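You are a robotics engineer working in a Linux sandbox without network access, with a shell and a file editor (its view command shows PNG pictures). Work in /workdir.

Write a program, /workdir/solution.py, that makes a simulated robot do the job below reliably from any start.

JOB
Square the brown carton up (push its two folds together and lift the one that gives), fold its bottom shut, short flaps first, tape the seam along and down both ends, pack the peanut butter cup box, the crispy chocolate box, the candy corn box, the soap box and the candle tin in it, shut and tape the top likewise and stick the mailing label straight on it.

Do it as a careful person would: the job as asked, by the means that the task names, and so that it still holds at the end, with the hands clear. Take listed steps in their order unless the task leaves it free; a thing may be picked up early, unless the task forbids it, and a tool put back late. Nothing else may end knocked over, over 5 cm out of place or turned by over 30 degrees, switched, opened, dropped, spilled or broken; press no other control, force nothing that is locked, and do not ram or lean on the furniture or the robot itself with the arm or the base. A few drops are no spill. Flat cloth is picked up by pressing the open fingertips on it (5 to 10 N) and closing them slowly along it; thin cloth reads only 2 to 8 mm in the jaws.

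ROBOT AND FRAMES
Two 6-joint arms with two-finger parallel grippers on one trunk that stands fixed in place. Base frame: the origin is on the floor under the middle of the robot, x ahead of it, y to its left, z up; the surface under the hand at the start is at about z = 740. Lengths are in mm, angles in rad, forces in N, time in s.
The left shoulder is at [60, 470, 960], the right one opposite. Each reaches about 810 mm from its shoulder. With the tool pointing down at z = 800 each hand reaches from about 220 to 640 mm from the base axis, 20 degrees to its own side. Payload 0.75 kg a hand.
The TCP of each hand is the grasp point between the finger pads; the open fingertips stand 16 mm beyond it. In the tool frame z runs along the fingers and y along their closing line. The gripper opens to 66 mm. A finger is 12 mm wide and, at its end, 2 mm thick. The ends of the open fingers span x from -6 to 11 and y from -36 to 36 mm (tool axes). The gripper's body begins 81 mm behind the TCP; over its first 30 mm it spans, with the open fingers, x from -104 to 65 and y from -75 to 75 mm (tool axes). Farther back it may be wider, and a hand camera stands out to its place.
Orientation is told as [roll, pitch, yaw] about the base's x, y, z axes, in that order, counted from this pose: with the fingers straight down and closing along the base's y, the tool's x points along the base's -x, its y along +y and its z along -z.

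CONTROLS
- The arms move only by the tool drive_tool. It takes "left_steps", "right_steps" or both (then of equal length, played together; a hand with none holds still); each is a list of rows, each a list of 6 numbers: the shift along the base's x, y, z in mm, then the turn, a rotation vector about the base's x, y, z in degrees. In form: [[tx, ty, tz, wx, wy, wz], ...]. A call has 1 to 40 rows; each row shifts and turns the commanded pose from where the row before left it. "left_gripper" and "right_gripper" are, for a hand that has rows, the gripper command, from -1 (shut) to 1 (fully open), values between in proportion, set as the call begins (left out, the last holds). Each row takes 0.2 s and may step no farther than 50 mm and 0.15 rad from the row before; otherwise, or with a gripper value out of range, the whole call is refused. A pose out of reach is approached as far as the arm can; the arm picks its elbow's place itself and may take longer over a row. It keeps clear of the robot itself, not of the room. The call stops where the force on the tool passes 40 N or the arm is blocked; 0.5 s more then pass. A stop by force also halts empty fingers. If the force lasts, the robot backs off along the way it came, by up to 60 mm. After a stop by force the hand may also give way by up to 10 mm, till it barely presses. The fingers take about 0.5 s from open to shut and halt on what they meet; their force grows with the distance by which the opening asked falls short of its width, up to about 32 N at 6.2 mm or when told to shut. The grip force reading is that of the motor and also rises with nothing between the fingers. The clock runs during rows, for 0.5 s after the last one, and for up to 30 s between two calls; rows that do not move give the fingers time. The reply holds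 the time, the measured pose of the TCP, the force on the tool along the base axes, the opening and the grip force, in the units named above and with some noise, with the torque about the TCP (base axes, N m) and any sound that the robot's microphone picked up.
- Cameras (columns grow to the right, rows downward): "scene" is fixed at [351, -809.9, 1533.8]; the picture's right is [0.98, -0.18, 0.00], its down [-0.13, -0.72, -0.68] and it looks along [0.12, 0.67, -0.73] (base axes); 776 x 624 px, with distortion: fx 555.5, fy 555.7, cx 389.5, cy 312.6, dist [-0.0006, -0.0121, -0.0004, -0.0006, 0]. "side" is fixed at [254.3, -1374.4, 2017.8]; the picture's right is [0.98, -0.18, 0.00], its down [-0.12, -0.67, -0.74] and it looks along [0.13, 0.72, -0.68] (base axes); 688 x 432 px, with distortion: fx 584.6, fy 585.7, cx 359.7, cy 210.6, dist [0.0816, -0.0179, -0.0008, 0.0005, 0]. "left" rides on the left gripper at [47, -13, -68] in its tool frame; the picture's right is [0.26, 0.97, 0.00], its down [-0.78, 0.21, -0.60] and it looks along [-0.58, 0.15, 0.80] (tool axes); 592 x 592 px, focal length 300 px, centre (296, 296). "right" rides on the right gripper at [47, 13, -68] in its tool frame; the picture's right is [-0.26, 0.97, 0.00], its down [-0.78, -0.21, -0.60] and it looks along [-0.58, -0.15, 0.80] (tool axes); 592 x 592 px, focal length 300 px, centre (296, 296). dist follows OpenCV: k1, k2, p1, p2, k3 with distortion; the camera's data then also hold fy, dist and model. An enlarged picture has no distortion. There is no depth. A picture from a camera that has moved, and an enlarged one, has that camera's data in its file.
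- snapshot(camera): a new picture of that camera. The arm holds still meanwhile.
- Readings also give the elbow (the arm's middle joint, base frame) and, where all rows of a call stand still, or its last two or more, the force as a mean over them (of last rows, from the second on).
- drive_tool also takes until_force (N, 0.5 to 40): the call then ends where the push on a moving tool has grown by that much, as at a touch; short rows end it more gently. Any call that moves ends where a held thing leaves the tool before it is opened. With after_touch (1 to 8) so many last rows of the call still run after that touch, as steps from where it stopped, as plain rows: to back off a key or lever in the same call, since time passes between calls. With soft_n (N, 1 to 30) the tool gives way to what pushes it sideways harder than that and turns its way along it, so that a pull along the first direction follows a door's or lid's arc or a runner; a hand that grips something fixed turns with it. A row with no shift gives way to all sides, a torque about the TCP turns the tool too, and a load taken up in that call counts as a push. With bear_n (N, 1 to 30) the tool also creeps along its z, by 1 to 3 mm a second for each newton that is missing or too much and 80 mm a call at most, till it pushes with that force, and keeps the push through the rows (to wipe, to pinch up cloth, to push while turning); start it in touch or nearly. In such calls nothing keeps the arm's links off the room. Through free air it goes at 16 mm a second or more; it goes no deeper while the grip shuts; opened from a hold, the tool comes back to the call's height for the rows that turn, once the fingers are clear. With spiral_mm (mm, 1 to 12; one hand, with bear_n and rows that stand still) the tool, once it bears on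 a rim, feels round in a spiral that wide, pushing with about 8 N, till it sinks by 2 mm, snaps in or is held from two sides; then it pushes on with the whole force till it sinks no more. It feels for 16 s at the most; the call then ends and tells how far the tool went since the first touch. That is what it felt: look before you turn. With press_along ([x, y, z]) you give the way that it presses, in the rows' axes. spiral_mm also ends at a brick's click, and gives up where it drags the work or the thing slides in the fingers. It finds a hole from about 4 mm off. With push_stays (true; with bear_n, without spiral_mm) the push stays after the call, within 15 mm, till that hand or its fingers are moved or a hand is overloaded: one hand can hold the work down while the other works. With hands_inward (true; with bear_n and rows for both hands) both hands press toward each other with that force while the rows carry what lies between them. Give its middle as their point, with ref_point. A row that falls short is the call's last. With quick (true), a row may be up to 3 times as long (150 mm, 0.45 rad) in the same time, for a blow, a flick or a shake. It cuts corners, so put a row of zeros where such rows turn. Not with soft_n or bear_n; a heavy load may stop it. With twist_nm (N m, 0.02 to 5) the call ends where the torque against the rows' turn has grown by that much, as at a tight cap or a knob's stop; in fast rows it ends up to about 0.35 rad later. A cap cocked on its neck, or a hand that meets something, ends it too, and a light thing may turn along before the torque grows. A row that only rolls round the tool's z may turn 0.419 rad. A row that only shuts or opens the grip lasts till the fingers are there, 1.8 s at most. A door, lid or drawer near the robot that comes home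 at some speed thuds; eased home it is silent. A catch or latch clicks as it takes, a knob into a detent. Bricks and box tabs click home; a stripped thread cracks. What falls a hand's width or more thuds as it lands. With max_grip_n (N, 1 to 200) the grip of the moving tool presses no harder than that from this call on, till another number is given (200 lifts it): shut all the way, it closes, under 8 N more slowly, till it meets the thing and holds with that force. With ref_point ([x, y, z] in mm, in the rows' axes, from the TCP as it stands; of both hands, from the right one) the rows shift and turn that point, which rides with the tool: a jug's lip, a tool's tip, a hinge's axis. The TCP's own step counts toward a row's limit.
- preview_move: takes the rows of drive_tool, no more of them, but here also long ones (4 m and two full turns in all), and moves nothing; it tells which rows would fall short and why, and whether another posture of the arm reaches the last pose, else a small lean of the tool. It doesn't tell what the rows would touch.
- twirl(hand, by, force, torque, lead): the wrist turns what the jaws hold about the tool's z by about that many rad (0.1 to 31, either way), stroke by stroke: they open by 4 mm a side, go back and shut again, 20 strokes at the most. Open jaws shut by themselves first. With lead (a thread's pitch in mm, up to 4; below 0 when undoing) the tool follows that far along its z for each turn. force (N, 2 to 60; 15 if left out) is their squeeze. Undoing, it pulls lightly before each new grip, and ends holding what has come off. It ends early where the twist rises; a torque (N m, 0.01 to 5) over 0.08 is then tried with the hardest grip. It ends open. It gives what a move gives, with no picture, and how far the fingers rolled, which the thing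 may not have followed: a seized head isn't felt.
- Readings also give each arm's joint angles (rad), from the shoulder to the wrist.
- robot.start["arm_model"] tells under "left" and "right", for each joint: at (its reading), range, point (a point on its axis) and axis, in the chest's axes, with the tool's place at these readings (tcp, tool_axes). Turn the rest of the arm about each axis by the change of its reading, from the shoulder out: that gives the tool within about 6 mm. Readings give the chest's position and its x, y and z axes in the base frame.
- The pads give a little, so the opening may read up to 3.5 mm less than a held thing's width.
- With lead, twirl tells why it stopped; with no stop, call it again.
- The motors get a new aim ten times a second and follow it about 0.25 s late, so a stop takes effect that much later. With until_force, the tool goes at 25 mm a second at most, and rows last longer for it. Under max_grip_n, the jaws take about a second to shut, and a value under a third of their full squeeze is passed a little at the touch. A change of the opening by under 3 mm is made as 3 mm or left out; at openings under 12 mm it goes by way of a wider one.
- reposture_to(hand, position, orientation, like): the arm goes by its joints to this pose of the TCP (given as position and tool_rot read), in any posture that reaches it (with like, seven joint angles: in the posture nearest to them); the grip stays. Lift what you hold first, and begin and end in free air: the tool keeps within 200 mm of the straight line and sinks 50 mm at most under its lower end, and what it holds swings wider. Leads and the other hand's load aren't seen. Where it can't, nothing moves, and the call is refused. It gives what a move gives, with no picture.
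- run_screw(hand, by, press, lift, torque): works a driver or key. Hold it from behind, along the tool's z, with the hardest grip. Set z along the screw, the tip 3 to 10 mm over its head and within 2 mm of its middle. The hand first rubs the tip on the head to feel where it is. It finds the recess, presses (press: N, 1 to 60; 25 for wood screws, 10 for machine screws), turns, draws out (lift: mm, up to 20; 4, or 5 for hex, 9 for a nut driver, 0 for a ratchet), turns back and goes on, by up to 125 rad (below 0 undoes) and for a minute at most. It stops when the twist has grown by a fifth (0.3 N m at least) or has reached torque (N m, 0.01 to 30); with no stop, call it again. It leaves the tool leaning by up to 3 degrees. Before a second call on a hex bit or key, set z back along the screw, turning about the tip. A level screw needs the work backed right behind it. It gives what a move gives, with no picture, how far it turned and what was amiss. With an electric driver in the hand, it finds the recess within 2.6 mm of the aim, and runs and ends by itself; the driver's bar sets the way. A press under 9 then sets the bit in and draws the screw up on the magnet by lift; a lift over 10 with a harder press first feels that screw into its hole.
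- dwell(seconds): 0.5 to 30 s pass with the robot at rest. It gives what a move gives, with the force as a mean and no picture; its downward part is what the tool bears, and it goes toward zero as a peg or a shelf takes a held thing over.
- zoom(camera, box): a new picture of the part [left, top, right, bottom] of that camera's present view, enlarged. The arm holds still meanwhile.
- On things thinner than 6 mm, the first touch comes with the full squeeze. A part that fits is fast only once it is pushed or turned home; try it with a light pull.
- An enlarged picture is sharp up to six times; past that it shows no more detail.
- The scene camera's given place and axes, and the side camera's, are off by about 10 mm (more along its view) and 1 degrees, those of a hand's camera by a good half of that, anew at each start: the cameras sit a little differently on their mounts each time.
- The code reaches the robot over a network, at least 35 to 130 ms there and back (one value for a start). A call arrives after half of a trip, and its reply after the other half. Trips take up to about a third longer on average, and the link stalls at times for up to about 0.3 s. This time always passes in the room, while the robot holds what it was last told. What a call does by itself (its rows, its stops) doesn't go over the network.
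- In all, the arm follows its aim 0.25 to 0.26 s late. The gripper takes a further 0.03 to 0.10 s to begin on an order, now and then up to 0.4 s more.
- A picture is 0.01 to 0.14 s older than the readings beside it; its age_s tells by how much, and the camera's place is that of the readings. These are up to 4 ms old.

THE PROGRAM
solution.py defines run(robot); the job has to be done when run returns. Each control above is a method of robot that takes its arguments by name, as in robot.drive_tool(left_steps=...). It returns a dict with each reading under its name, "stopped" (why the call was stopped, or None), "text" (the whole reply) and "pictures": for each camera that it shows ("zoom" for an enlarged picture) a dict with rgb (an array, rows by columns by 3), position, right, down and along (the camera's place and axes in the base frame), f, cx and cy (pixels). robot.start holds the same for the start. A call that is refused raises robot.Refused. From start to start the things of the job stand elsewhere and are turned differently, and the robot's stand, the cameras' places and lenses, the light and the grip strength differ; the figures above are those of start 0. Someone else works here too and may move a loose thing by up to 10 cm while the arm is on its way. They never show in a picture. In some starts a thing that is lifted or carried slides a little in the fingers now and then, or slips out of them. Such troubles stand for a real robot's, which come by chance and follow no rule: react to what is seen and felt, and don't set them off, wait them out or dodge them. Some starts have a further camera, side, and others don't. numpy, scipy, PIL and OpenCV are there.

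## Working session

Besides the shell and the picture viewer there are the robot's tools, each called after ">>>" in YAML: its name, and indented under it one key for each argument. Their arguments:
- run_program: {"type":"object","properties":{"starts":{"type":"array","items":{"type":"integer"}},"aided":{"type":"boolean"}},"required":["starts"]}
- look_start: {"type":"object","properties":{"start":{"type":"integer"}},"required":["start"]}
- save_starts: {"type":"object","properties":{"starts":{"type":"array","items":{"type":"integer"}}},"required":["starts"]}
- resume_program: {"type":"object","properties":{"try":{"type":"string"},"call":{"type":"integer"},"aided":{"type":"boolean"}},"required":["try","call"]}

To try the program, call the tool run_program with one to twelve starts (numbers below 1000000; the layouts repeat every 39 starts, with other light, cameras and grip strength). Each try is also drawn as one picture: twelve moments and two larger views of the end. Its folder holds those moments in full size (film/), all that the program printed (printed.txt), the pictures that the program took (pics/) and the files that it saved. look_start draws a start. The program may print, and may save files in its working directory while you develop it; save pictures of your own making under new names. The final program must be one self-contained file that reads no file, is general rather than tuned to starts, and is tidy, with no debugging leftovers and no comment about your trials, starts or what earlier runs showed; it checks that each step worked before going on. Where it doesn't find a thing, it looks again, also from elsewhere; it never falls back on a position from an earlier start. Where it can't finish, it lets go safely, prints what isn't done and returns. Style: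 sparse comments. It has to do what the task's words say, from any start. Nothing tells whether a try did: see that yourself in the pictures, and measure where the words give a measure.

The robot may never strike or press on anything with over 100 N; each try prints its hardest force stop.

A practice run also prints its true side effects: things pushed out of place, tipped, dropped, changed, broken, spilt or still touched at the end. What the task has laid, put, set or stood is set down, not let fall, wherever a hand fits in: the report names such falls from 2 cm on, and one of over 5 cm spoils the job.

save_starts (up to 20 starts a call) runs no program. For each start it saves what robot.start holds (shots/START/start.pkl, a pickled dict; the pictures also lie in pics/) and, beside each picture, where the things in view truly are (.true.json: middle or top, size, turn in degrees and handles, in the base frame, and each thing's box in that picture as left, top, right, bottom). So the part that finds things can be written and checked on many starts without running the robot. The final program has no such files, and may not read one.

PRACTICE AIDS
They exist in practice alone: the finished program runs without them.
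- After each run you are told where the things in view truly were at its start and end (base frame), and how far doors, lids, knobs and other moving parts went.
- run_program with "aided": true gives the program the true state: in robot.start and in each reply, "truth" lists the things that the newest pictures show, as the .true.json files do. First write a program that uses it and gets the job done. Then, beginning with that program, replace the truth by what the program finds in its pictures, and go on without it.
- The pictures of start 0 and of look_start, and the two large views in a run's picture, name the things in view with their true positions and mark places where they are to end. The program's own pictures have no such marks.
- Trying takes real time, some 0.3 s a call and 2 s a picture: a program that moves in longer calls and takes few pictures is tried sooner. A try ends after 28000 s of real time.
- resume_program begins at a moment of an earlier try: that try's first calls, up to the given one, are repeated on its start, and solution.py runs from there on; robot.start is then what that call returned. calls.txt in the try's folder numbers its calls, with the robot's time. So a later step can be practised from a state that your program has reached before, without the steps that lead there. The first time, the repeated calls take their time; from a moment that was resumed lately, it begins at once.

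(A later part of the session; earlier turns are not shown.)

>>> run_program:
  starts: [249,250,251,252,253,254,255,256,257,258,270,285]

```text
start 249: the program ran to its end; ended at 1092 s after 562 calls; force stops 0; side effects: none; picture: runs/142_start249/film.png
truly, at the start (base frame, mm): brown carton middle [402.0, 103.0, 742.0], turned -76.0 degrees; peanut butter cup box middle [567.0, 371.0, 760.0], turned -87.0 degrees; brown carton inside top [358.0, 92.0, 828.0], turned -76.0 degrees; crispy chocolate box middle [474.0, 366.0, 759.0], turned -85.0 degrees; candy corn box middle [559.0, 506.0, 761.0], turned -90.0 degrees; soap box middle [467.0, 496.0, 761.0], turned -87.0 degrees; candle tin middle [500.0, 591.0, 764.0], turned -177.0 degrees; mailing label middle [474.0, -415.0, 821.0], turned -82.0 degrees; brown carton front bottom flap middle [311.0, 81.0, 742.0], turned to 0.0 degrees (shut 90.0, open 0.0); brown carton left bottom flap middle [306.0, 116.0, 749.0], turned to 0.0 degrees (shut 90.0, open 0.0); brown carton back bottom flap middle [350.0, -84.0, 752.0], turned to 0.0 degrees (shut 90.0, open 0.0); brown carton left wall middle [394.0, 137.0, 749.0], turned to 2.0 degrees (shut 90.0, open 0.0); brown carton right bottom flap middle [362.0, -117.0, 745.0], turned to -0.0 degrees (shut 90.0, open 0.0); brown carton back wall middle [441.0, -62.0, 752.0], turned to 178.0 degrees (shut 90.0, open 0.0); brown carton right wall middle [450.0, -97.0, 745.0], turned to 2.0 degrees (shut 90.0, open 0.0); treat board middle [517.0, 463.0, 743.0], turned -177.0 degrees
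truly, at the end (base frame, mm): brown carton middle [440.0, 47.0, 792.0], turned -32.0 degrees; peanut butter cup box middle [353.0, -47.0, 761.0], turned -30.0 degrees; brown carton inside top [394.0, -27.0, 748.0], turned -32.0 degrees; crispy chocolate box middle [377.0, 25.0, 760.0], turned -31.0 degrees; candy corn box middle [376.0, 27.0, 788.0], turned -31.0 degrees; soap box middle [324.0, -22.0, 792.0], turned -30.0 degrees; candle tin middle [383.0, -57.0, 791.0], turned 136.0 degrees; mailing label middle [378.0, -63.0, 845.0], turned 58.0 degrees; brown carton back top flap middle [376.0, -67.0, 843.0], turned to 90.2 degrees (shut 90.0, open 0.0); brown carton left top flap middle [331.0, 15.0, 839.0], turned to 89.9 degrees (shut 90.0, open 0.0); brown carton front top flap middle [417.0, 10.0, 843.0], turned to 90.1 degrees (shut 90.0, open 0.0); brown carton back wall middle [353.0, -104.0, 792.0], turned to 92.2 degrees (shut 90.0, open 0.0); brown carton right top flap middle [463.0, -72.0, 836.0], turned to 94.6 degrees (shut 90.0, open 0.0); brown carton left wall middle [293.0, 36.0, 792.0], turned to 87.8 degrees (shut 90.0, open 0.0); black tape gun middle [451.0, -278.0, 775.0], turned 8.0 degrees; brown carton right wall middle [500.0, -93.0, 792.0], turned to 87.8 degrees (shut 90.0, open 0.0)
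truly, parts that move: brown carton front bottom flap turns from 90 (shut) to 0 (open) degrees: 0 at the start, -1.5 to 90.5 on the way, 90 at the end; brown carton left bottom flap turns from 90 (shut) to 0 (open) degrees: 0 at the start, -1 to 154.6 on the way, 89.7 at the end; brown carton back bottom flap turns from 90 (shut) to 0 (open) degrees: 0 at the start, -1.4 to 90.5 on the way, 90 at the end; brown carton left wall turns from 90 (shut) to 0 (open) degrees: 2 at the start, 2 to 135 on the way, 87.8 at the end; brown carton right bottom flap turns from 90 (shut) to 0 (open) degrees: -0 at the start, -0.8 to 156.5 on the way, 90.9 at the end; brown carton back wall turns from 90 (shut) to 0 (open) degrees: 178 at the start, 45 to 178 on the way, 92.2 at the end; brown carton right wall turns from 90 (shut) to 0 (open) degrees: 2 at the start, 2 to 135 on the way, 87.8 at the end; brown carton left top flap turns from 90 (shut) to 0 (open) degrees: 0 at the start, -0.7 to 102.4 on the way, 89.9 at the end
The label is 0.3 degrees off straight.
The job is done.

start 250: the program ran to its end; ended at 1062 s after 538 calls; force stops 0; side effects: none; picture: runs/142_start250/film.png
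truly, at the start (base frame, mm): brown carton middle [439.0, 75.0, 742.0], turned -90.0 degrees; peanut butter cup box middle [611.0, 437.0, 760.0], turned -6.0 degrees; brown carton inside top [394.0, 75.0, 828.0], turned -90.0 degrees; crispy chocolate box middle [601.0, 345.0, 759.0], turned -4.0 degrees; candy corn box middle [477.0, 452.0, 761.0], turned -9.0 degrees; soap box middle [472.0, 359.0, 761.0], turned -6.0 degrees; candle tin middle [384.0, 408.0, 764.0], turned -96.0 degrees; mailing label middle [464.0, -469.0, 821.0], turned -90.0 degrees; brown carton back bottom flap middle [345.0, -95.0, 752.0], turned to 0.0 degrees (shut 90.0, open 0.0); brown carton front bottom flap middle [345.0, 75.0, 742.0], turned to 0.0 degrees (shut 90.0, open 0.0); brown carton left bottom flap middle [349.0, 110.0, 749.0], turned to 0.0 degrees (shut 90.0, open 0.0); brown carton back wall middle [439.0, -95.0, 752.0], turned to 178.0 degrees (shut 90.0, open 0.0); brown carton right bottom flap middle [349.0, -130.0, 745.0], turned to -0.0 degrees (shut 90.0, open 0.0); brown carton left wall middle [439.0, 110.0, 749.0], turned to 2.0 degrees (shut 90.0, open 0.0); brown carton right wall middle [439.0, -130.0, 745.0], turned to 2.0 degrees (shut 90.0, open 0.0); brown carton back top flap middle [533.0, -95.0, 752.0], turned to 0.0 degrees (shut 90.0, open 0.0)
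truly, at the end (base frame, mm): brown carton middle [437.0, 54.0, 792.0], turned -31.0 degrees; peanut butter cup box middle [355.0, -47.0, 760.0], turned -28.0 degrees; brown carton inside top [392.0, -20.0, 748.0], turned -31.0 degrees; crispy chocolate box middle [377.0, 31.0, 760.0], turned -32.0 degrees; candy corn box middle [378.0, 35.0, 788.0], turned -31.0 degrees; soap box middle [328.0, -14.0, 791.0], turned -33.0 degrees; candle tin middle [383.0, -52.0, 791.0], turned -116.0 degrees; mailing label middle [375.0, -55.0, 845.0], turned 58.0 degrees; brown carton left top flap middle [329.0, 21.0, 839.0], turned to 89.9 degrees (shut 90.0, open 0.0); brown carton back top flap middle [375.0, -60.0, 843.0], turned to 90.2 degrees (shut 90.0, open 0.0); brown carton front top flap middle [415.0, 17.0, 843.0], turned to 90.2 degrees (shut 90.0, open 0.0); brown carton back wall middle [353.0, -97.0, 792.0], turned to 92.2 degrees (shut 90.0, open 0.0); brown carton right top flap middle [462.0, -64.0, 839.0], turned to 90.6 degrees (shut 90.0, open 0.0); brown carton left wall middle [291.0, 42.0, 792.0], turned to 87.8 degrees (shut 90.0, open 0.0); brown carton right wall middle [499.0, -85.0, 792.0], turned to 87.8 degrees (shut 90.0, open 0.0); brown carton left bottom flap middle [329.0, 21.0, 745.0], turned to 89.7 degrees (shut 90.0, open 0.0)
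truly, parts that move: brown carton back bottom flap turns from 90 (shut) to 0 (open) degrees: 0 at the start, 0 to 90.5 on the way, 90 at the end; brown carton front bottom flap turns from 90 (shut) to 0 (open) degrees: 0 at the start, 0 to 90.5 on the way, 90 at the end; brown carton left bottom flap turns from 90 (shut) to 0 (open) degrees: 0 at the start, -0.2 to 155.5 on the way, 89.7 at the end; brown carton back wall turns from 90 (shut) to 0 (open) degrees: 178 at the start, 45 to 178 on the way, 92.2 at the end; brown carton right bottom flap turns from 90 (shut) to 0 (open) degrees: -0 at the start, -0 to 156.7 on the way, 90.9 at the end; brown carton left wall turns from 90 (shut) to 0 (open) degrees: 2 at the start, 2 to 135 on the way, 87.8 at the end; brown carton right wall turns from 90 (shut) to 0 (open) degrees: 2 at the start, 2 to 135 on the way, 87.8 at the end; brown carton back top flap turns from 90 (shut) to 0 (open) degrees: 0 at the start, 0 to 90.3 on the way, 90.2 at the end
The label is 0.1 degrees off straight.
The job is done.

start 251: the program ran to its end; ended at 1104 s after 566 calls; force stops 0; side effects: none; picture: runs/142_start251/film.png
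truly, at the start (base frame, mm): brown carton middle [389.0, 75.0, 742.0], turned -90.0 degrees; peanut butter cup box middle [673.0, 384.0, 760.0], turned -30.0 degrees; brown carton inside top [344.0, 75.0, 828.0], turned -90.0 degrees; crispy chocolate box middle [626.0, 304.0, 759.0], turned -28.0 degrees; candy corn box middle [556.0, 452.0, 761.0], turned -33.0 degrees; soap box middle [513.0, 369.0, 761.0], turned -30.0 degrees; candle tin middle [452.0, 449.0, 764.0], turned -120.0 degrees; mailing label middle [414.0, -469.0, 821.0], turned -90.0 degrees; brown carton back wall middle [389.0, -95.0, 752.0], turned to 178.0 degrees (shut 90.0, open 0.0); brown carton back bottom flap middle [295.0, -95.0, 752.0], turned to 0.0 degrees (shut 90.0, open 0.0); brown carton right wall middle [389.0, -130.0, 745.0], turned to 2.0 degrees (shut 90.0, open 0.0); brown carton front bottom flap middle [295.0, 75.0, 742.0], turned to 0.0 degrees (shut 90.0, open 0.0); brown carton right bottom flap middle [299.0, -130.0, 745.0], turned to -0.0 degrees (shut 90.0, open 0.0); brown carton left wall middle [389.0, 110.0, 749.0], turned to 2.0 degrees (shut 90.0, open 0.0); brown carton left bottom flap middle [299.0, 110.0, 749.0], turned to 0.0 degrees (shut 90.0, open 0.0); brown carton back top flap middle [483.0, -95.0, 752.0], turned to 0.0 degrees (shut 90.0, open 0.0)
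truly, at the end (base frame, mm): brown carton middle [426.0, 70.0, 792.0], turned -30.0 degrees; peanut butter cup box middle [343.0, -24.0, 761.0], turned -28.0 degrees; brown carton inside top [382.0, -5.0, 748.0], turned -30.0 degrees; crispy chocolate box middle [370.0, 46.0, 760.0], turned -30.0 degrees; candy corn box middle [368.0, 50.0, 788.0], turned -30.0 degrees; soap box middle [315.0, -2.0, 792.0], turned -30.0 degrees; candle tin middle [375.0, -37.0, 791.0], turned -146.0 degrees; mailing label middle [369.0, -43.0, 845.0], turned 60.0 degrees; brown carton left top flap middle [318.0, 34.0, 839.0], turned to 89.9 degrees (shut 90.0, open 0.0); brown carton back top flap middle [366.0, -46.0, 843.0], turned to 90.2 degrees (shut 90.0, open 0.0); brown carton front top flap middle [404.0, 32.0, 843.0], turned to 90.2 degrees (shut 90.0, open 0.0); brown carton back wall middle [345.0, -84.0, 792.0], turned to 92.2 degrees (shut 90.0, open 0.0); brown carton right top flap middle [453.0, -48.0, 836.0], turned to 93.7 degrees (shut 90.0, open 0.0); brown carton left wall middle [279.0, 54.0, 792.0], turned to 87.8 degrees (shut 90.0, open 0.0); brown carton right wall middle [491.0, -68.0, 792.0], turned to 87.8 degrees (shut 90.0, open 0.0); black tape gun middle [412.0, -328.0, 775.0], turned 0.0 degrees
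truly, parts that move: brown carton back wall turns from 90 (shut) to 0 (open) degrees: 178 at the start, 45 to 178 on the way, 92.2 at the end; brown carton back bottom flap turns from 90 (shut) to 0 (open) degrees: 0 at the start, 0 to 90.5 on the way, 90 at the end; brown carton right wall turns from 90 (shut) to 0 (open) degrees: 2 at the start, 2 to 135 on the way, 87.8 at the end; brown carton front bottom flap turns from 90 (shut) to 0 (open) degrees: 0 at the start, 0 to 90.5 on the way, 90 at the end; brown carton right bottom flap turns from 90 (shut) to 0 (open) degrees: -0 at the start, -0.2 to 156.6 on the way, 90.7 at the end; brown carton left wall turns from 90 (shut) to 0 (open) degrees: 2 at the start, 2 to 135 on the way, 87.8 at the end; brown carton left bottom flap turns from 90 (shut) to 0 (open) degrees: 0 at the start, -0.4 to 155.3 on the way, 89.7 at the end; brown carton back top flap turns from 90 (shut) to 0 (open) degrees: 0 at the start, 0 to 90.3 on the way, 90.2 at the end
The label is 0.3 degrees off straight.
The job is done.

start 252: the program ran to its end; ended at 1118 s after 586 calls; force stops 0; side effects: none; picture: runs/142_start252/film.png
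truly, at the start (base frame, mm): brown carton middle [407.0, 74.0, 742.0], turned -82.0 degrees; peanut butter cup box middle [523.0, 291.0, 760.0], turned 177.0 degrees; brown carton inside top [363.0, 67.0, 828.0], turned -82.0 degrees; crispy chocolate box middle [528.0, 384.0, 759.0], turned 179.0 degrees; candy corn box middle [658.0, 284.0, 761.0], turned 174.0 degrees; soap box middle [658.0, 377.0, 761.0], turned 177.0 degrees; candle tin middle [749.0, 335.0, 764.0], turned 87.0 degrees; mailing label middle [466.0, -459.0, 821.0], turned -85.0 degrees; brown carton back bottom flap middle [338.0, -108.0, 752.0], turned to 0.0 degrees (shut 90.0, open 0.0); brown carton back wall middle [431.0, -95.0, 752.0], turned to 178.0 degrees (shut 90.0, open 0.0); brown carton right bottom flap middle [347.0, -142.0, 745.0], turned to -0.0 degrees (shut 90.0, open 0.0); brown carton right wall middle [436.0, -130.0, 745.0], turned to 2.0 degrees (shut 90.0, open 0.0); brown carton front bottom flap middle [314.0, 61.0, 742.0], turned to 0.0 degrees (shut 90.0, open 0.0); brown carton left bottom flap middle [313.0, 96.0, 749.0], turned to 0.0 degrees (shut 90.0, open 0.0); brown carton left wall middle [402.0, 108.0, 749.0], turned to 2.0 degrees (shut 90.0, open 0.0); brown carton back top flap middle [524.0, -81.0, 752.0], turned to 0.0 degrees (shut 90.0, open 0.0)
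truly, at the end (base frame, mm): brown carton middle [438.0, 53.0, 792.0], turned -32.0 degrees; peanut butter cup box middle [353.0, -36.0, 761.0], turned 149.0 degrees; brown carton inside top [392.0, -20.0, 748.0], turned -32.0 degrees; crispy chocolate box middle [382.0, 34.0, 760.0], turned 148.0 degrees; candy corn box middle [378.0, 34.0, 788.0], turned 150.0 degrees; soap box middle [320.0, -15.0, 792.0], turned 149.0 degrees; candle tin middle [383.0, -51.0, 791.0], turned 42.0 degrees; mailing label middle [381.0, -60.0, 845.0], turned 58.0 degrees; brown carton back top flap middle [374.0, -61.0, 843.0], turned to 90.2 degrees (shut 90.0, open 0.0); brown carton left top flap middle [329.0, 21.0, 839.0], turned to 89.9 degrees (shut 90.0, open 0.0); brown carton front top flap middle [415.0, 17.0, 843.0], turned to 90.2 degrees (shut 90.0, open 0.0); brown carton back wall middle [351.0, -97.0, 792.0], turned to 92.2 degrees (shut 90.0, open 0.0); brown carton right top flap middle [461.0, -65.0, 836.0], turned to 93.6 degrees (shut 90.0, open 0.0); brown carton left wall middle [291.0, 42.0, 792.0], turned to 87.8 degrees (shut 90.0, open 0.0); brown carton right wall middle [498.0, -87.0, 792.0], turned to 87.8 degrees (shut 90.0, open 0.0); brown carton left bottom flap middle [329.0, 21.0, 745.0], turned to 89.7 degrees (shut 90.0, open 0.0)
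truly, parts that move: brown carton back bottom flap turns from 90 (shut) to 0 (open) degrees: 0 at the start, 0 to 90.4 on the way, 90 at the end; brown carton back wall turns from 90 (shut) to 0 (open) degrees: 178 at the start, 45 to 178 on the way, 92.2 at the end; brown carton right bottom flap turns from 90 (shut) to 0 (open) degrees: -0 at the start, -0.1 to 155.7 on the way, 90.6 at the end; brown carton right wall turns from 90 (shut) to 0 (open) degrees: 2 at the start, 2 to 135 on the way, 87.8 at the end; brown carton front bottom flap turns from 90 (shut) to 0 (open) degrees: 0 at the start, 0 to 90.4 on the way, 90 at the end; brown carton left bottom flap turns from 90 (shut) to 0 (open) degrees: 0 at the start, -0.6 to 155.6 on the way, 89.7 at the end; brown carton left wall turns from 90 (shut) to 0 (open) degrees: 2 at the start, 2 to 135 on the way, 87.8 at the end; brown carton back top flap turns from 90 (shut) to 0 (open) degrees: 0 at the start, 0 to 90.4 on the way, 90.2 at the end
The label is 0.1 degrees off straight.
The job is done.

start 253: the program ran to its end; ended at 1145 s after 607 calls; force stops 0; side effects: none; picture: runs/142_start253/film.png
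truly, at the start (base frame, mm): brown carton middle [339.0, 111.0, 742.0], turned -97.0 degrees; peanut butter cup box middle [479.0, 332.0, 760.0], turned -173.0 degrees; brown carton inside top [294.0, 117.0, 828.0], turned -97.0 degrees; crispy chocolate box middle [468.0, 424.0, 759.0], turned -171.0 degrees; candy corn box middle [613.0, 348.0, 761.0], turned -176.0 degrees; soap box middle [597.0, 440.0, 761.0], turned -173.0 degrees; candle tin middle [694.0, 413.0, 764.0], turned 97.0 degrees; mailing label middle [454.0, -432.0, 821.0], turned -81.0 degrees; brown carton back wall middle [317.0, -57.0, 752.0], turned to 178.0 degrees (shut 90.0, open 0.0); brown carton back top flap middle [410.0, -69.0, 752.0], turned to 0.0 degrees (shut 90.0, open 0.0); brown carton right wall middle [313.0, -92.0, 745.0], turned to 2.0 degrees (shut 90.0, open 0.0); brown carton right top flap middle [402.0, -103.0, 745.0], turned to -0.0 degrees (shut 90.0, open 0.0); brown carton left wall middle [343.0, 146.0, 749.0], turned to 2.0 degrees (shut 90.0, open 0.0); brown carton back bottom flap middle [224.0, -45.0, 752.0], turned to 0.0 degrees (shut 90.0, open 0.0); brown carton left bottom flap middle [254.0, 158.0, 749.0], turned to 0.0 degrees (shut 90.0, open 0.0); brown carton right bottom flap middle [223.0, -81.0, 745.0], turned to -0.0 degrees (shut 90.0, open 0.0)
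truly, at the end (base frame, mm): brown carton middle [427.0, 62.0, 792.0], turned -30.0 degrees; peanut butter cup box middle [343.0, -36.0, 761.0], turned 153.0 degrees; brown carton inside top [384.0, -13.0, 748.0], turned -30.0 degrees; crispy chocolate box middle [369.0, 35.0, 760.0], turned 151.0 degrees; candy corn box middle [368.0, 39.0, 788.0], turned 151.0 degrees; soap box middle [316.0, -12.0, 792.0], turned 152.0 degrees; candle tin middle [377.0, -45.0, 791.0], turned 49.0 degrees; mailing label middle [369.0, -54.0, 845.0], turned 60.0 degrees; brown carton back top flap middle [368.0, -54.0, 843.0], turned to 90.2 degrees (shut 90.0, open 0.0); brown carton left top flap middle [319.0, 26.0, 839.0], turned to 89.9 degrees (shut 90.0, open 0.0); brown carton front top flap middle [405.0, 25.0, 843.0], turned to 90.2 degrees (shut 90.0, open 0.0); brown carton back wall middle [347.0, -92.0, 792.0], turned to 92.2 degrees (shut 90.0, open 0.0); brown carton right top flap middle [454.0, -55.0, 836.0], turned to 93.8 degrees (shut 90.0, open 0.0); brown carton left wall middle [281.0, 45.0, 792.0], turned to 87.8 degrees (shut 90.0, open 0.0); black tape gun middle [431.0, -295.0, 775.0], turned 8.0 degrees; brown carton right wall middle [493.0, -75.0, 792.0], turned to 87.8 degrees (shut 90.0, open 0.0)
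truly, parts that move: brown carton back wall turns from 90 (shut) to 0 (open) degrees: 178 at the start, 45 to 178 on the way, 92.2 at the end; brown carton back top flap turns from 90 (shut) to 0 (open) degrees: 0 at the start, 0 to 90.3 on the way, 90.2 at the end; brown carton right wall turns from 90 (shut) to 0 (open) degrees: 2 at the start, 2 to 135 on the way, 87.8 at the end; brown carton right top flap turns from 90 (shut) to 0 (open) degrees: -0 at the start, -0 to 155.2 on the way, 93.8 at the end; brown carton left wall turns from 90 (shut) to 0 (open) degrees: 2 at the start, 2 to 135 on the way, 87.8 at the end; brown carton back bottom flap turns from 90 (shut) to 0 (open) degrees: 0 at the start, 0 to 90.5 on the way, 90 at the end; brown carton left bottom flap turns from 90 (shut) to 0 (open) degrees: 0 at the start, -0.2 to 154.6 on the way, 89.7 at the end; brown carton right bottom flap turns from 90 (shut) to 0 (open) degrees: -0 at the start, -0 to 155.6 on the way, 90.1 at the end
The label is 0.3 degrees off straight.
The job is done.

start 254: the program ran to its end; ended at 1115 s after 576 calls; force stops 0; side effects: none; picture: runs/142_start254/film.png
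truly, at the start (base frame, mm): brown carton middle [473.0, 14.0, 742.0], turned -93.0 degrees; peanut butter cup box middle [462.0, 267.0, 760.0], turned -91.0 degrees; brown carton inside top [429.0, 16.0, 828.0], turned -93.0 degrees; crispy chocolate box middle [369.0, 269.0, 759.0], turned -89.0 degrees; candy corn box middle [464.0, 402.0, 761.0], turned -94.0 degrees; soap box middle [371.0, 399.0, 761.0], turned -91.0 degrees; candle tin middle [411.0, 491.0, 764.0], turned 179.0 degrees; mailing label middle [452.0, -552.0, 821.0], turned -95.0 degrees; treat board middle [419.0, 363.0, 743.0], turned 179.0 degrees; brown carton left bottom flap middle [385.0, 54.0, 749.0], turned to 0.0 degrees (shut 90.0, open 0.0); brown carton left wall middle [475.0, 49.0, 749.0], turned to 2.0 degrees (shut 90.0, open 0.0); brown carton back bottom flap middle [370.0, -150.0, 752.0], turned to 0.0 degrees (shut 90.0, open 0.0); brown carton front bottom flap middle [380.0, 19.0, 742.0], turned to 0.0 degrees (shut 90.0, open 0.0); brown carton right bottom flap middle [372.0, -186.0, 745.0], turned to -0.0 degrees (shut 90.0, open 0.0); brown carton left top flap middle [565.0, 44.0, 749.0], turned to 0.0 degrees (shut 90.0, open 0.0); brown carton back wall middle [463.0, -156.0, 752.0], turned to 178.0 degrees (shut 90.0, open 0.0)
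truly, at the end (base frame, mm): brown carton middle [442.0, 61.0, 792.0], turned -30.0 degrees; peanut butter cup box middle [355.0, -28.0, 761.0], turned 151.0 degrees; brown carton inside top [398.0, -14.0, 748.0], turned -30.0 degrees; crispy chocolate box middle [384.0, 40.0, 760.0], turned -30.0 degrees; candy corn box middle [383.0, 39.0, 788.0], turned -30.0 degrees; soap box middle [326.0, -10.0, 790.0], turned -31.0 degrees; candle tin middle [385.0, -45.0, 793.0], turned 143.0 degrees; mailing label middle [385.0, -52.0, 845.0], turned 60.0 degrees; brown carton left top flap middle [334.0, 25.0, 839.0], turned to 89.9 degrees (shut 90.0, open 0.0); brown carton back top flap middle [382.0, -55.0, 843.0], turned to 90.1 degrees (shut 90.0, open 0.0); brown carton front top flap middle [420.0, 24.0, 843.0], turned to 90.2 degrees (shut 90.0, open 0.0); brown carton back wall middle [360.0, -92.0, 792.0], turned to 92.2 degrees (shut 90.0, open 0.0); brown carton right top flap middle [468.0, -57.0, 838.0], turned to 91.5 degrees (shut 90.0, open 0.0); brown carton left wall middle [296.0, 46.0, 792.0], turned to 87.8 degrees (shut 90.0, open 0.0); brown carton right wall middle [506.0, -77.0, 792.0], turned to 87.8 degrees (shut 90.0, open 0.0); brown carton left bottom flap middle [334.0, 25.0, 745.0], turned to 89.7 degrees (shut 90.0, open 0.0)
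truly, parts that move: brown carton left bottom flap turns from 90 (shut) to 0 (open) degrees: 0 at the start, -0.1 to 153.6 on the way, 89.7 at the end; brown carton left wall turns from 90 (shut) to 0 (open) degrees: 2 at the start, 2 to 135 on the way, 87.8 at the end; brown carton back bottom flap turns from 90 (shut) to 0 (open) degrees: 0 at the start, 0 to 90.5 on the way, 90 at the end; brown carton front bottom flap turns from 90 (shut) to 0 (open) degrees: 0 at the start, 0 to 90.5 on the way, 90 at the end; brown carton right bottom flap turns from 90 (shut) to 0 (open) degrees: -0 at the start, -0.4 to 155.7 on the way, 90.7 at the end; brown carton left top flap turns from 90 (shut) to 0 (open) degrees: 0 at the start, -0.3 to 102.6 on the way, 89.9 at the end; brown carton back wall turns from 90 (shut) to 0 (open) degrees: 178 at the start, 45 to 178 on the way, 92.2 at the end; brown carton right wall turns from 90 (shut) to 0 (open) degrees: 2 at the start, 2 to 135 on the way, 87.8 at the end
The label is 0.0 degrees off straight.
The job is done.

start 255: the program ran to its end; ended at 1047 s after 531 calls; force stops 0; side effects: none; picture: runs/142_start255/film.png
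truly, at the start (base frame, mm): brown carton middle [352.0, 142.0, 742.0], turned -66.0 degrees; peanut butter cup box middle [461.0, 383.0, 760.0], turned -165.0 degrees; brown carton inside top [311.0, 124.0, 828.0], turned -66.0 degrees; crispy chocolate box middle [436.0, 473.0, 759.0], turned -163.0 degrees; candy corn box middle [591.0, 419.0, 761.0], turned -168.0 degrees; soap box middle [562.0, 507.0, 761.0], turned -165.0 degrees; candle tin middle [661.0, 495.0, 764.0], turned 105.0 degrees; mailing label middle [407.0, -433.0, 821.0], turned -98.0 degrees; brown carton back bottom flap middle [334.0, -52.0, 752.0], turned to 0.0 degrees (shut 90.0, open 0.0); brown carton back wall middle [420.0, -14.0, 752.0], turned to 178.0 degrees (shut 90.0, open 0.0); brown carton right bottom flap middle [352.0, -82.0, 745.0], turned to -0.0 degrees (shut 90.0, open 0.0); brown carton front bottom flap middle [266.0, 104.0, 742.0], turned to 0.0 degrees (shut 90.0, open 0.0); brown carton left bottom flap middle [256.0, 138.0, 749.0], turned to 0.0 degrees (shut 90.0, open 0.0); brown carton back top flap middle [506.0, 24.0, 752.0], turned to 0.0 degrees (shut 90.0, open 0.0); brown carton left wall middle [338.0, 174.0, 749.0], turned to 2.0 degrees (shut 90.0, open 0.0); brown carton front top flap middle [438.0, 179.0, 742.0], turned to 0.0 degrees (shut 90.0, open 0.0)
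truly, at the end (base frame, mm): brown carton middle [424.0, 61.0, 792.0], turned -30.0 degrees; peanut butter cup box middle [342.0, -34.0, 760.0], turned 153.0 degrees; brown carton inside top [380.0, -14.0, 748.0], turned -30.0 degrees; crispy chocolate box middle [366.0, 38.0, 760.0], turned 150.0 degrees; candy corn box middle [368.0, 39.0, 788.0], turned 151.0 degrees; soap box middle [314.0, -9.0, 791.0], turned 150.0 degrees; candle tin middle [373.0, -44.0, 791.0], turned 72.0 degrees; mailing label middle [367.0, -52.0, 845.0], turned 59.0 degrees; brown carton back top flap middle [363.0, -55.0, 843.0], turned to 90.2 degrees (shut 90.0, open 0.0); brown carton left top flap middle [315.0, 26.0, 839.0], turned to 90.0 degrees (shut 90.0, open 0.0); brown carton front top flap middle [402.0, 24.0, 843.0], turned to 90.2 degrees (shut 90.0, open 0.0); brown carton back wall middle [341.0, -92.0, 792.0], turned to 92.2 degrees (shut 90.0, open 0.0); brown carton right top flap middle [450.0, -57.0, 836.0], turned to 93.7 degrees (shut 90.0, open 0.0); brown carton left wall middle [277.0, 46.0, 792.0], turned to 87.8 degrees (shut 90.0, open 0.0); black tape gun middle [423.0, -292.0, 775.0], turned -9.0 degrees; brown carton right wall middle [488.0, -77.0, 792.0], turned to 87.8 degrees (shut 90.0, open 0.0)
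truly, parts that move: brown carton back bottom flap turns from 90 (shut) to 0 (open) degrees: 0 at the start, 0 to 90.5 on the way, 90 at the end; brown carton back wall turns from 90 (shut) to 0 (open) degrees: 178 at the start, 45 to 178 on the way, 92.2 at the end; brown carton right bottom flap turns from 90 (shut) to 0 (open) degrees: -0 at the start, -0 to 155.1 on the way, 90 at the end; brown carton front bottom flap turns from 90 (shut) to 0 (open) degrees: 0 at the start, 0 to 90.5 on the way, 90 at the end; brown carton left bottom flap turns from 90 (shut) to 0 (open) degrees: 0 at the start, -0.1 to 155.1 on the way, 89.7 at the end; brown carton back top flap turns from 90 (shut) to 0 (open) degrees: 0 at the start, -0.4 to 90.3 on the way, 90.2 at the end; brown carton left wall turns from 90 (shut) to 0 (open) degrees: 2 at the start, 2 to 135 on the way, 87.8 at the end; brown carton front top flap turns from 90 (shut) to 0 (open) degrees: 0 at the start, 0 to 90.3 on the way, 90.2 at the end
The label is 0.1 degrees off straight.
The job is done.

start 256: the program ran to its end; ended at 1096 s after 582 calls; force stops 0; side effects: none; picture: runs/142_start256/film.png
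truly, at the start (base frame, mm): peanut butter cup box middle [509.0, 563.0, 760.0], turned 17.0 degrees; brown carton inside top [398.0, 128.0, 828.0], turned -120.0 degrees; crispy chocolate box middle [536.0, 473.0, 759.0], turned 19.0 degrees; candy corn box middle [380.0, 524.0, 761.0], turned 14.0 degrees; soap box middle [411.0, 436.0, 761.0], turned 17.0 degrees; candle tin middle [311.0, 446.0, 764.0], turned -73.0 degrees; mailing label middle [433.0, -428.0, 821.0], turned -89.0 degrees; label feeder middle [459.0, -428.0, 783.0], turned -89.0 degrees; tool board middle [427.0, -354.0, 743.0], turned -89.0 degrees; black tape gun middle [425.0, -286.0, 775.0], turned 1.0 degrees; treat board middle [431.0, 492.0, 743.0], turned -73.0 degrees; brown carton left bottom flap middle [376.0, 181.0, 749.0], turned to 0.0 degrees (shut 90.0, open 0.0); brown carton front bottom flap middle [355.0, 153.0, 742.0], turned to 0.0 degrees (shut 90.0, open 0.0); brown carton left wall middle [454.0, 136.0, 749.0], turned to 2.0 degrees (shut 90.0, open 0.0)
truly, at the end (base frame, mm): brown carton middle [421.0, 59.0, 792.0], turned -30.0 degrees; peanut butter cup box middle [339.0, -32.0, 761.0], turned -28.0 degrees; brown carton inside top [377.0, -16.0, 748.0], turned -30.0 degrees; crispy chocolate box middle [366.0, 37.0, 760.0], turned -29.0 degrees; candy corn box middle [361.0, 37.0, 788.0], turned -29.0 degrees; soap box middle [311.0, -16.0, 791.0], turned -29.0 degrees; candle tin middle [371.0, -48.0, 791.0], turned -99.0 degrees; mailing label middle [367.0, -56.0, 845.0], turned 60.0 degrees; brown carton back top flap middle [361.0, -57.0, 843.0], turned to 90.2 degrees (shut 90.0, open 0.0); brown carton left top flap middle [313.0, 23.0, 839.0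], turned to 89.9 degrees (shut 90.0, open 0.0); brown carton front top flap middle [399.0, 22.0, 843.0], turned to 90.2 degrees (shut 90.0, open 0.0); brown carton back wall middle [339.0, -94.0, 792.0], turned to 92.2 degrees (shut 90.0, open 0.0); brown carton right top flap middle [447.0, -59.0, 838.0], turned to 91.7 degrees (shut 90.0, open 0.0); brown carton left wall middle [275.0, 44.0, 792.0], turned to 87.8 degrees (shut 90.0, open 0.0); black tape gun middle [432.0, -288.0, 775.0], turned 0.0 degrees; brown carton right wall middle [485.0, -79.0, 792.0], turned to 87.8 degrees (shut 90.0, open 0.0)
truly, parts that move: brown carton left bottom flap turns from 90 (shut) to 0 (open) degrees: 0 at the start, 0 to 154.4 on the way, 89.7 at the end; brown carton front bottom flap turns from 90 (shut) to 0 (open) degrees: 0 at the start, 0 to 90.4 on the way, 90 at the end; brown carton left wall turns from 90 (shut) to 0 (open) degrees: 2 at the start, 2 to 135 on the way, 87.8 at the end; brown carton left top flap turns from 90 (shut) to 0 (open) degrees: 0 at the start, -0.5 to 101.7 on the way, 89.9 at the end; brown carton front top flap turns from 90 (shut) to 0 (open) degrees: 0 at the start, -0.1 to 90.3 on the way, 90.2 at the end; brown carton right top flap turns from 90 (shut) to 0 (open) degrees: -0 at the start, -0.1 to 151.8 on the way, 91.7 at the end; brown carton back top flap turns from 90 (shut) to 0 (open) degrees: 0 at the start, -0.9 to 90.3 on the way, 90.2 at the end; brown carton back wall turns from 90 (shut) to 0 (open) degrees: 178 at the start, 45 to 178 on the way, 92.2 at the end
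The label is 0.1 degrees off straight.
The job is done.

start 257: the program ran to its end; ended at 1119 s after 550 calls; force stops 0; side effects: none; picture: runs/142_start257/film.png
truly, at the start (base frame, mm): brown carton middle [465.0, 46.0, 742.0], turned -92.0 degrees; peanut butter cup box middle [537.0, 327.0, 760.0], turned -92.0 degrees; brown carton inside top [420.0, 47.0, 829.0], turned -92.0 degrees; crispy chocolate box middle [445.0, 331.0, 759.0], turned -90.0 degrees; candy corn box middle [542.0, 462.0, 761.0], turned -95.0 degrees; soap box middle [449.0, 461.0, 761.0], turned -92.0 degrees; candle tin middle [491.0, 552.0, 764.0], turned 178.0 degrees; mailing label middle [465.0, -461.0, 821.0], turned -88.0 degrees; brown carton front bottom flap middle [371.0, 49.0, 742.0], turned to 0.0 degrees (shut 90.0, open 0.0); brown carton back bottom flap middle [365.0, -121.0, 752.0], turned to 0.0 degrees (shut 90.0, open 0.0); brown carton left bottom flap middle [376.0, 84.0, 749.0], turned to 0.0 degrees (shut 90.0, open 0.0); brown carton right bottom flap middle [368.0, -156.0, 745.0], turned to -0.0 degrees (shut 90.0, open 0.0); brown carton back wall middle [459.0, -124.0, 752.0], turned to 178.0 degrees (shut 90.0, open 0.0); brown carton left wall middle [466.0, 81.0, 749.0], turned to 2.0 degrees (shut 90.0, open 0.0); brown carton right wall middle [458.0, -160.0, 745.0], turned to 2.0 degrees (shut 90.0, open 0.0); brown carton front top flap middle [559.0, 42.0, 742.0], turned to 0.0 degrees (shut 90.0, open 0.0)
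truly, at the end (base frame, mm): brown carton middle [436.0, 60.0, 792.0], turned -30.0 degrees; peanut butter cup box middle [347.0, -29.0, 761.0], turned -28.0 degrees; brown carton inside top [392.0, -15.0, 748.0], turned -30.0 degrees; crispy chocolate box middle [381.0, 36.0, 760.0], turned -30.0 degrees; candy corn box middle [376.0, 38.0, 788.0], turned -29.0 degrees; soap box middle [317.0, -11.0, 790.0], turned -32.0 degrees; candle tin middle [382.0, -45.0, 793.0], turned 137.0 degrees; mailing label middle [377.0, -53.0, 845.0], turned 60.0 degrees; brown carton back top flap middle [376.0, -56.0, 843.0], turned to 90.2 degrees (shut 90.0, open 0.0); brown carton left top flap middle [328.0, 24.0, 839.0], turned to 89.9 degrees (shut 90.0, open 0.0); brown carton front top flap middle [414.0, 23.0, 843.0], turned to 90.2 degrees (shut 90.0, open 0.0); brown carton back wall middle [354.0, -93.0, 792.0], turned to 92.2 degrees (shut 90.0, open 0.0); brown carton right top flap middle [462.0, -58.0, 838.0], turned to 91.9 degrees (shut 90.0, open 0.0); brown carton left wall middle [290.0, 44.0, 792.0], turned to 87.8 degrees (shut 90.0, open 0.0); brown carton right wall middle [500.0, -78.0, 792.0], turned to 87.8 degrees (shut 90.0, open 0.0); brown carton left bottom flap middle [328.0, 24.0, 745.0], turned to 89.7 degrees (shut 90.0, open 0.0)
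truly, parts that move: brown carton front bottom flap turns from 90 (shut) to 0 (open) degrees: 0 at the start, 0 to 90.5 on the way, 90 at the end; brown carton back bottom flap turns from 90 (shut) to 0 (open) degrees: 0 at the start, 0 to 90.4 on the way, 90 at the end; brown carton left bottom flap turns from 90 (shut) to 0 (open) degrees: 0 at the start, -1 to 154.2 on the way, 89.7 at the end; brown carton right bottom flap turns from 90 (shut) to 0 (open) degrees: -0 at the start, -0.7 to 154 on the way, 89.7 at the end; brown carton back wall turns from 90 (shut) to 0 (open) degrees: 178 at the start, 45 to 178 on the way, 92.2 at the end; brown carton left wall turns from 90 (shut) to 0 (open) degrees: 2 at the start, 2 to 135 on the way, 87.8 at the end; brown carton right wall turns from 90 (shut) to 0 (open) degrees: 2 at the start, 2 to 135 on the way, 87.8 at the end; brown carton front top flap turns from 90 (shut) to 0 (open) degrees: 0 at the start, 0 to 90.3 on the way, 90.2 at the end
The label is 0.3 degrees off straight.
The job is done.

start 258: the program ran to its end; ended at 1081 s after 550 calls; force stops 0; side effects: none; picture: runs/142_start258/film.png
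truly, at the start (base frame, mm): brown carton middle [439.0, 75.0, 742.0], turned -90.0 degrees; peanut butter cup box middle [592.0, 317.0, 760.0], turned -72.0 degrees; brown carton inside top [394.0, 75.0, 828.0], turned -90.0 degrees; crispy chocolate box middle [504.0, 288.0, 759.0], turned -70.0 degrees; candy corn box middle [550.0, 445.0, 761.0], turned -75.0 degrees; soap box middle [464.0, 411.0, 761.0], turned -72.0 degrees; candle tin middle [471.0, 512.0, 764.0], turned -162.0 degrees; mailing label middle [464.0, -469.0, 821.0], turned -90.0 degrees; brown carton back bottom flap middle [345.0, -95.0, 752.0], turned to 0.0 degrees (shut 90.0, open 0.0); treat board middle [520.0, 393.0, 743.0], turned -162.0 degrees; brown carton front bottom flap middle [345.0, 75.0, 742.0], turned to 0.0 degrees (shut 90.0, open 0.0); brown carton left bottom flap middle [349.0, 110.0, 749.0], turned to 0.0 degrees (shut 90.0, open 0.0); brown carton right bottom flap middle [349.0, -130.0, 745.0], turned to -0.0 degrees (shut 90.0, open 0.0); brown carton back wall middle [439.0, -95.0, 752.0], turned to 178.0 degrees (shut 90.0, open 0.0); brown carton left wall middle [439.0, 110.0, 749.0], turned to 2.0 degrees (shut 90.0, open 0.0); brown carton right wall middle [439.0, -130.0, 745.0], turned to 2.0 degrees (shut 90.0, open 0.0)
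truly, at the end (base frame, mm): brown carton middle [434.0, 58.0, 792.0], turned -30.0 degrees; peanut butter cup box middle [349.0, -34.0, 761.0], turned -29.0 degrees; brown carton inside top [391.0, -17.0, 748.0], turned -30.0 degrees; crispy chocolate box middle [379.0, 32.0, 760.0], turned -30.0 degrees; candy corn box middle [375.0, 36.0, 788.0], turned -30.0 degrees; soap box middle [321.0, -17.0, 792.0], turned -28.0 degrees; candle tin middle [386.0, -52.0, 790.0], turned 164.0 degrees; mailing label middle [382.0, -58.0, 845.0], turned 60.0 degrees; brown carton left top flap middle [326.0, 22.0, 839.0], turned to 89.9 degrees (shut 90.0, open 0.0); brown carton back top flap middle [375.0, -58.0, 843.0], turned to 90.2 degrees (shut 90.0, open 0.0); brown carton front top flap middle [413.0, 21.0, 843.0], turned to 90.2 degrees (shut 90.0, open 0.0); brown carton back wall middle [353.0, -95.0, 792.0], turned to 92.2 degrees (shut 90.0, open 0.0); brown carton right top flap middle [461.0, -59.0, 836.0], turned to 94.7 degrees (shut 90.0, open 0.0); brown carton left wall middle [288.0, 42.0, 792.0], turned to 87.8 degrees (shut 90.0, open 0.0); brown carton right wall middle [499.0, -79.0, 792.0], turned to 87.8 degrees (shut 90.0, open 0.0); brown carton left bottom flap middle [326.0, 22.0, 745.0], turned to 89.7 degrees (shut 90.0, open 0.0)
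truly, parts that move: brown carton back bottom flap turns from 90 (shut) to 0 (open) degrees: 0 at the start, 0 to 90.5 on the way, 90 at the end; brown carton front bottom flap turns from 90 (shut) to 0 (open) degrees: 0 at the start, 0 to 90.5 on the way, 90 at the end; brown carton left bottom flap turns from 90 (shut) to 0 (open) degrees: 0 at the start, -0.3 to 156.5 on the way, 89.7 at the end; brown carton right bottom flap turns from 90 (shut) to 0 (open) degrees: -0 at the start, -0 to 157.1 on the way, 91 at the end; brown carton back wall turns from 90 (shut) to 0 (open) degrees: 178 at the start, 45 to 178 on the way, 92.2 at the end; brown carton left wall turns from 90 (shut) to 0 (open) degrees: 2 at the start, 2 to 135 on the way, 87.8 at the end; brown carton right wall turns from 90 (shut) to 0 (open) degrees: 2 at the start, 2 to 135 on the way, 87.8 at the end; brown carton right top flap turns from 90 (shut) to 0 (open) degrees: -0 at the start, -0 to 156.6 on the way, 94.7 at the end
The label is 0.3 degrees off straight.
The job is done.

start 270: the program ran to its end; ended at 1129 s after 543 calls; force stops 0; side effects: none; picture: runs/142_start270/film.png
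truly, at the start (base frame, mm): brown carton middle [389.0, 225.0, 742.0], turned -90.0 degrees; peanut butter cup box middle [385.0, 532.0, 760.0], turned 166.0 degrees; brown carton inside top [344.0, 225.0, 828.0], turned -90.0 degrees; crispy chocolate box middle [407.0, 622.0, 759.0], turned 168.0 degrees; candy corn box middle [516.0, 500.0, 761.0], turned 163.0 degrees; soap box middle [534.0, 591.0, 761.0], turned 166.0 degrees; candle tin middle [615.0, 532.0, 764.0], turned 76.0 degrees; mailing label middle [414.0, -319.0, 821.0], turned -90.0 degrees; brown carton back wall middle [389.0, 55.0, 752.0], turned to 178.0 degrees (shut 90.0, open 0.0); brown carton back bottom flap middle [295.0, 55.0, 752.0], turned to 0.0 degrees (shut 90.0, open 0.0); brown carton back top flap middle [483.0, 55.0, 752.0], turned to 0.0 degrees (shut 90.0, open 0.0); brown carton right top flap middle [479.0, 20.0, 745.0], turned to -0.0 degrees (shut 90.0, open 0.0); black tape gun middle [407.0, -177.0, 775.0], turned 0.0 degrees; brown carton front bottom flap middle [295.0, 225.0, 742.0], turned to 0.0 degrees (shut 90.0, open 0.0); brown carton left bottom flap middle [299.0, 260.0, 749.0], turned to 0.0 degrees (shut 90.0, open 0.0); brown carton left wall middle [389.0, 260.0, 749.0], turned to 2.0 degrees (shut 90.0, open 0.0)
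truly, at the end (base frame, mm): brown carton middle [356.0, 117.0, 792.0], turned -22.0 degrees; peanut butter cup box middle [282.0, 10.0, 761.0], turned 158.0 degrees; brown carton inside top [323.0, 36.0, 748.0], turned -22.0 degrees; crispy chocolate box middle [301.0, 86.0, 760.0], turned 160.0 degrees; candy corn box middle [298.0, 89.0, 788.0], turned 160.0 degrees; soap box middle [255.0, 32.0, 792.0], turned 158.0 degrees; candle tin middle [321.0, 4.0, 790.0], turned 47.0 degrees; mailing label middle [317.0, -5.0, 845.0], turned 69.0 degrees; brown carton back top flap middle [311.0, -6.0, 843.0], turned to 90.2 degrees (shut 90.0, open 0.0); brown carton front top flap middle [340.0, 77.0, 843.0], turned to 90.2 degrees (shut 90.0, open 0.0); brown carton left top flap middle [253.0, 66.0, 839.0], turned to 89.9 degrees (shut 90.0, open 0.0); brown carton back wall middle [295.0, -46.0, 792.0], turned to 91.6 degrees (shut 90.0, open 0.0); brown carton right top flap middle [398.0, 5.0, 837.0], turned to 92.7 degrees (shut 90.0, open 0.0); brown carton left wall middle [212.0, 81.0, 792.0], turned to 88.4 degrees (shut 90.0, open 0.0); black tape gun middle [409.0, -179.0, 775.0], turned 0.0 degrees; brown carton right wall middle [439.0, -10.0, 792.0], turned to 88.4 degrees (shut 90.0, open 0.0)
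truly, parts that move: brown carton back wall turns from 90 (shut) to 0 (open) degrees: 178 at the start, 45 to 178 on the way, 91.6 at the end; brown carton back bottom flap turns from 90 (shut) to 0 (open) degrees: 0 at the start, 0 to 90.5 on the way, 90 at the end; brown carton back top flap turns from 90 (shut) to 0 (open) degrees: 0 at the start, -1.1 to 90.3 on the way, 90.2 at the end; brown carton right top flap turns from 90 (shut) to 0 (open) degrees: -0 at the start, -0.3 to 153.1 on the way, 92.7 at the end; brown carton front bottom flap turns from 90 (shut) to 0 (open) degrees: 0 at the start, 0 to 90.5 on the way, 90 at the end; brown carton left bottom flap turns from 90 (shut) to 0 (open) degrees: 0 at the start, -4.2 to 154.9 on the way, 89.7 at the end; brown carton left wall turns from 90 (shut) to 0 (open) degrees: 2 at the start, 2 to 135 on the way, 88.4 at the end; brown carton left top flap turns from 90 (shut) to 0 (open) degrees: 0 at the start, -0.6 to 102.4 on the way, 89.9 at the end
The label is 1.0 degrees off straight.
The job is done.

start 285: the program ran to its end; ended at 1103 s after 546 calls; force stops 0; side effects: none; picture: runs/142_start285/film.png
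truly, at the start (base frame, mm): brown carton middle [377.0, 118.0, 742.0], turned -82.0 degrees; peanut butter cup box middle [635.0, 433.0, 760.0], turned -34.0 degrees; brown carton inside top [332.0, 112.0, 829.0], turned -82.0 degrees; crispy chocolate box middle [584.0, 356.0, 759.0], turned -32.0 degrees; candy corn box middle [523.0, 508.0, 761.0], turned -37.0 degrees; soap box middle [475.0, 427.0, 761.0], turned -34.0 degrees; candle tin middle [419.0, 510.0, 764.0], turned -124.0 degrees; mailing label middle [399.0, -413.0, 821.0], turned -102.0 degrees; brown carton front bottom flap middle [284.0, 105.0, 742.0], turned to 0.0 degrees (shut 90.0, open 0.0); brown carton back bottom flap middle [307.0, -64.0, 752.0], turned to -0.0 degrees (shut 90.0, open 0.0); brown carton left bottom flap middle [283.0, 140.0, 749.0], turned to 0.0 degrees (shut 90.0, open 0.0); brown carton back wall middle [400.0, -50.0, 752.0], turned to 178.0 degrees (shut 90.0, open 0.0); brown carton left wall middle [372.0, 153.0, 749.0], turned to 2.0 degrees (shut 90.0, open 0.0); brown carton front top flap middle [469.0, 131.0, 742.0], turned to 0.0 degrees (shut 90.0, open 0.0); brown carton back top flap middle [493.0, -37.0, 752.0], turned to 0.0 degrees (shut 90.0, open 0.0); brown carton left top flap middle [461.0, 165.0, 749.0], turned to 0.0 degrees (shut 90.0, open 0.0)
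truly, at the end (base frame, mm): brown carton middle [419.0, 68.0, 792.0], turned -29.0 degrees; peanut butter cup box middle [336.0, -33.0, 760.0], turned -27.0 degrees; brown carton inside top [376.0, -8.0, 748.0], turned -29.0 degrees; crispy chocolate box middle [362.0, 42.0, 760.0], turned -28.0 degrees; candy corn box middle [360.0, 47.0, 788.0], turned -29.0 degrees; soap box middle [308.0, -4.0, 792.0], turned -30.0 degrees; candle tin middle [370.0, -40.0, 791.0], turned -159.0 degrees; mailing label middle [360.0, -44.0, 845.0], turned 60.0 degrees; brown carton back top flap middle [360.0, -49.0, 843.0], turned to 90.2 degrees (shut 90.0, open 0.0); brown carton left top flap middle [311.0, 31.0, 839.0], turned to 89.9 degrees (shut 90.0, open 0.0); brown carton front top flap middle [397.0, 30.0, 843.0], turned to 90.2 degrees (shut 90.0, open 0.0); brown carton back wall middle [339.0, -86.0, 792.0], turned to 92.2 degrees (shut 90.0, open 0.0); brown carton right top flap middle [447.0, -49.0, 837.0], turned to 93.4 degrees (shut 90.0, open 0.0); brown carton left wall middle [273.0, 51.0, 792.0], turned to 87.8 degrees (shut 90.0, open 0.0); black tape gun middle [423.0, -275.0, 775.0], turned -12.0 degrees; brown carton right wall middle [485.0, -69.0, 792.0], turned to 87.8 degrees (shut 90.0, open 0.0)
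truly, parts that move: brown carton front bottom flap turns from 90 (shut) to 0 (open) degrees: 0 at the start, 0 to 90.5 on the way, 90 at the end; brown carton back bottom flap turns from 90 (shut) to 0 (open) degrees: -0 at the start, -0.4 to 90.5 on the way, 90 at the end; brown carton left bottom flap turns from 90 (shut) to 0 (open) degrees: 0 at the start, -0.3 to 155.3 on the way, 89.7 at the end; brown carton back wall turns from 90 (shut) to 0 (open) degrees: 178 at the start, 45 to 178 on the way, 92.2 at the end; brown carton left wall turns from 90 (shut) to 0 (open) degrees: 2 at the start, 2 to 135 on the way, 87.8 at the end; brown carton front top flap turns from 90 (shut) to 0 (open) degrees: 0 at the start, 0 to 90.3 on the way, 90.2 at the end; brown carton back top flap turns from 90 (shut) to 0 (open) degrees: 0 at the start, -1.7 to 90.3 on the way, 90.2 at the end; brown carton left top flap turns from 90 (shut) to 0 (open) degrees: 0 at the start, -0.1 to 102.7 on the way, 89.9 at the end
The label is 0.7 degrees off straight.
The job is done.
```

```bash
cd /workdir && cat dev/ends.py && python3 dev/ends.py 142 249 250 251 252 253 254 255 256 257 258 270 285
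```

```text
"""ends.py RUN starts...: the end-wall views after each taping and the last view"""
import sys,glob,json,os,cv2,numpy as np
run=sys.argv[1]; rows=[]
for s in sys.argv[2:]:
    d=f'/workdir/runs/{run}_start{s}'
    P=sorted(glob.glob(d+'/pics/*_left.png')+glob.glob(d+'/pics/*_right.png'))[2:]
    J=[json.load(open(p[:-4]+'.json')) for p in P]
    # end views: a left/right pair with low cameras that follow a pair within 5 calls
    N=[int(os.path.basename(p)[:3]) for p in P]
    idx=[i for i in range(2,len(P)-1) if 'left' in P[i] and 'right' in P[i+1] and N[i+1]==N[i]+1 and 'left' in P[i-2] and N[i-1]==N[i-2]+1 and N[i]-N[i-1]<=4 and N[i]>100 and J[i+1]['along'][1]>0.7]
    ims=[P[j] for i in (idx if os.environ.get("ALL") else idx[-2:]) for j in(i,i+1)]+[P[-2]]
    out=[]
    for p in ims:
        im=cv2.imread(p)[::-1,::-1][170:592,60:530].copy(); im=cv2.resize(im,(282,253),interpolation=cv2.INTER_AREA)
        cv2.putText(im,s+' '+os.path.basename(p)[:-4],(3,14),0,0.5,(0,255,0),1); out.append(im)
    while len(out)<5: out.append(out[0]*0)
    while len(out)%5: out.append(out[0]*0)
    rows+=[np.hstack(out[i:i+5]) for i in range(0,len(out),5)]; print(s,len(idx))
cv2.imwrite('/workdir/v/a.png',np.vstack(rows))
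249 2
250 2
251 2
252 2
253 2
254 2
255 2
256 2
257 2
258 2
270 1
285 2
```

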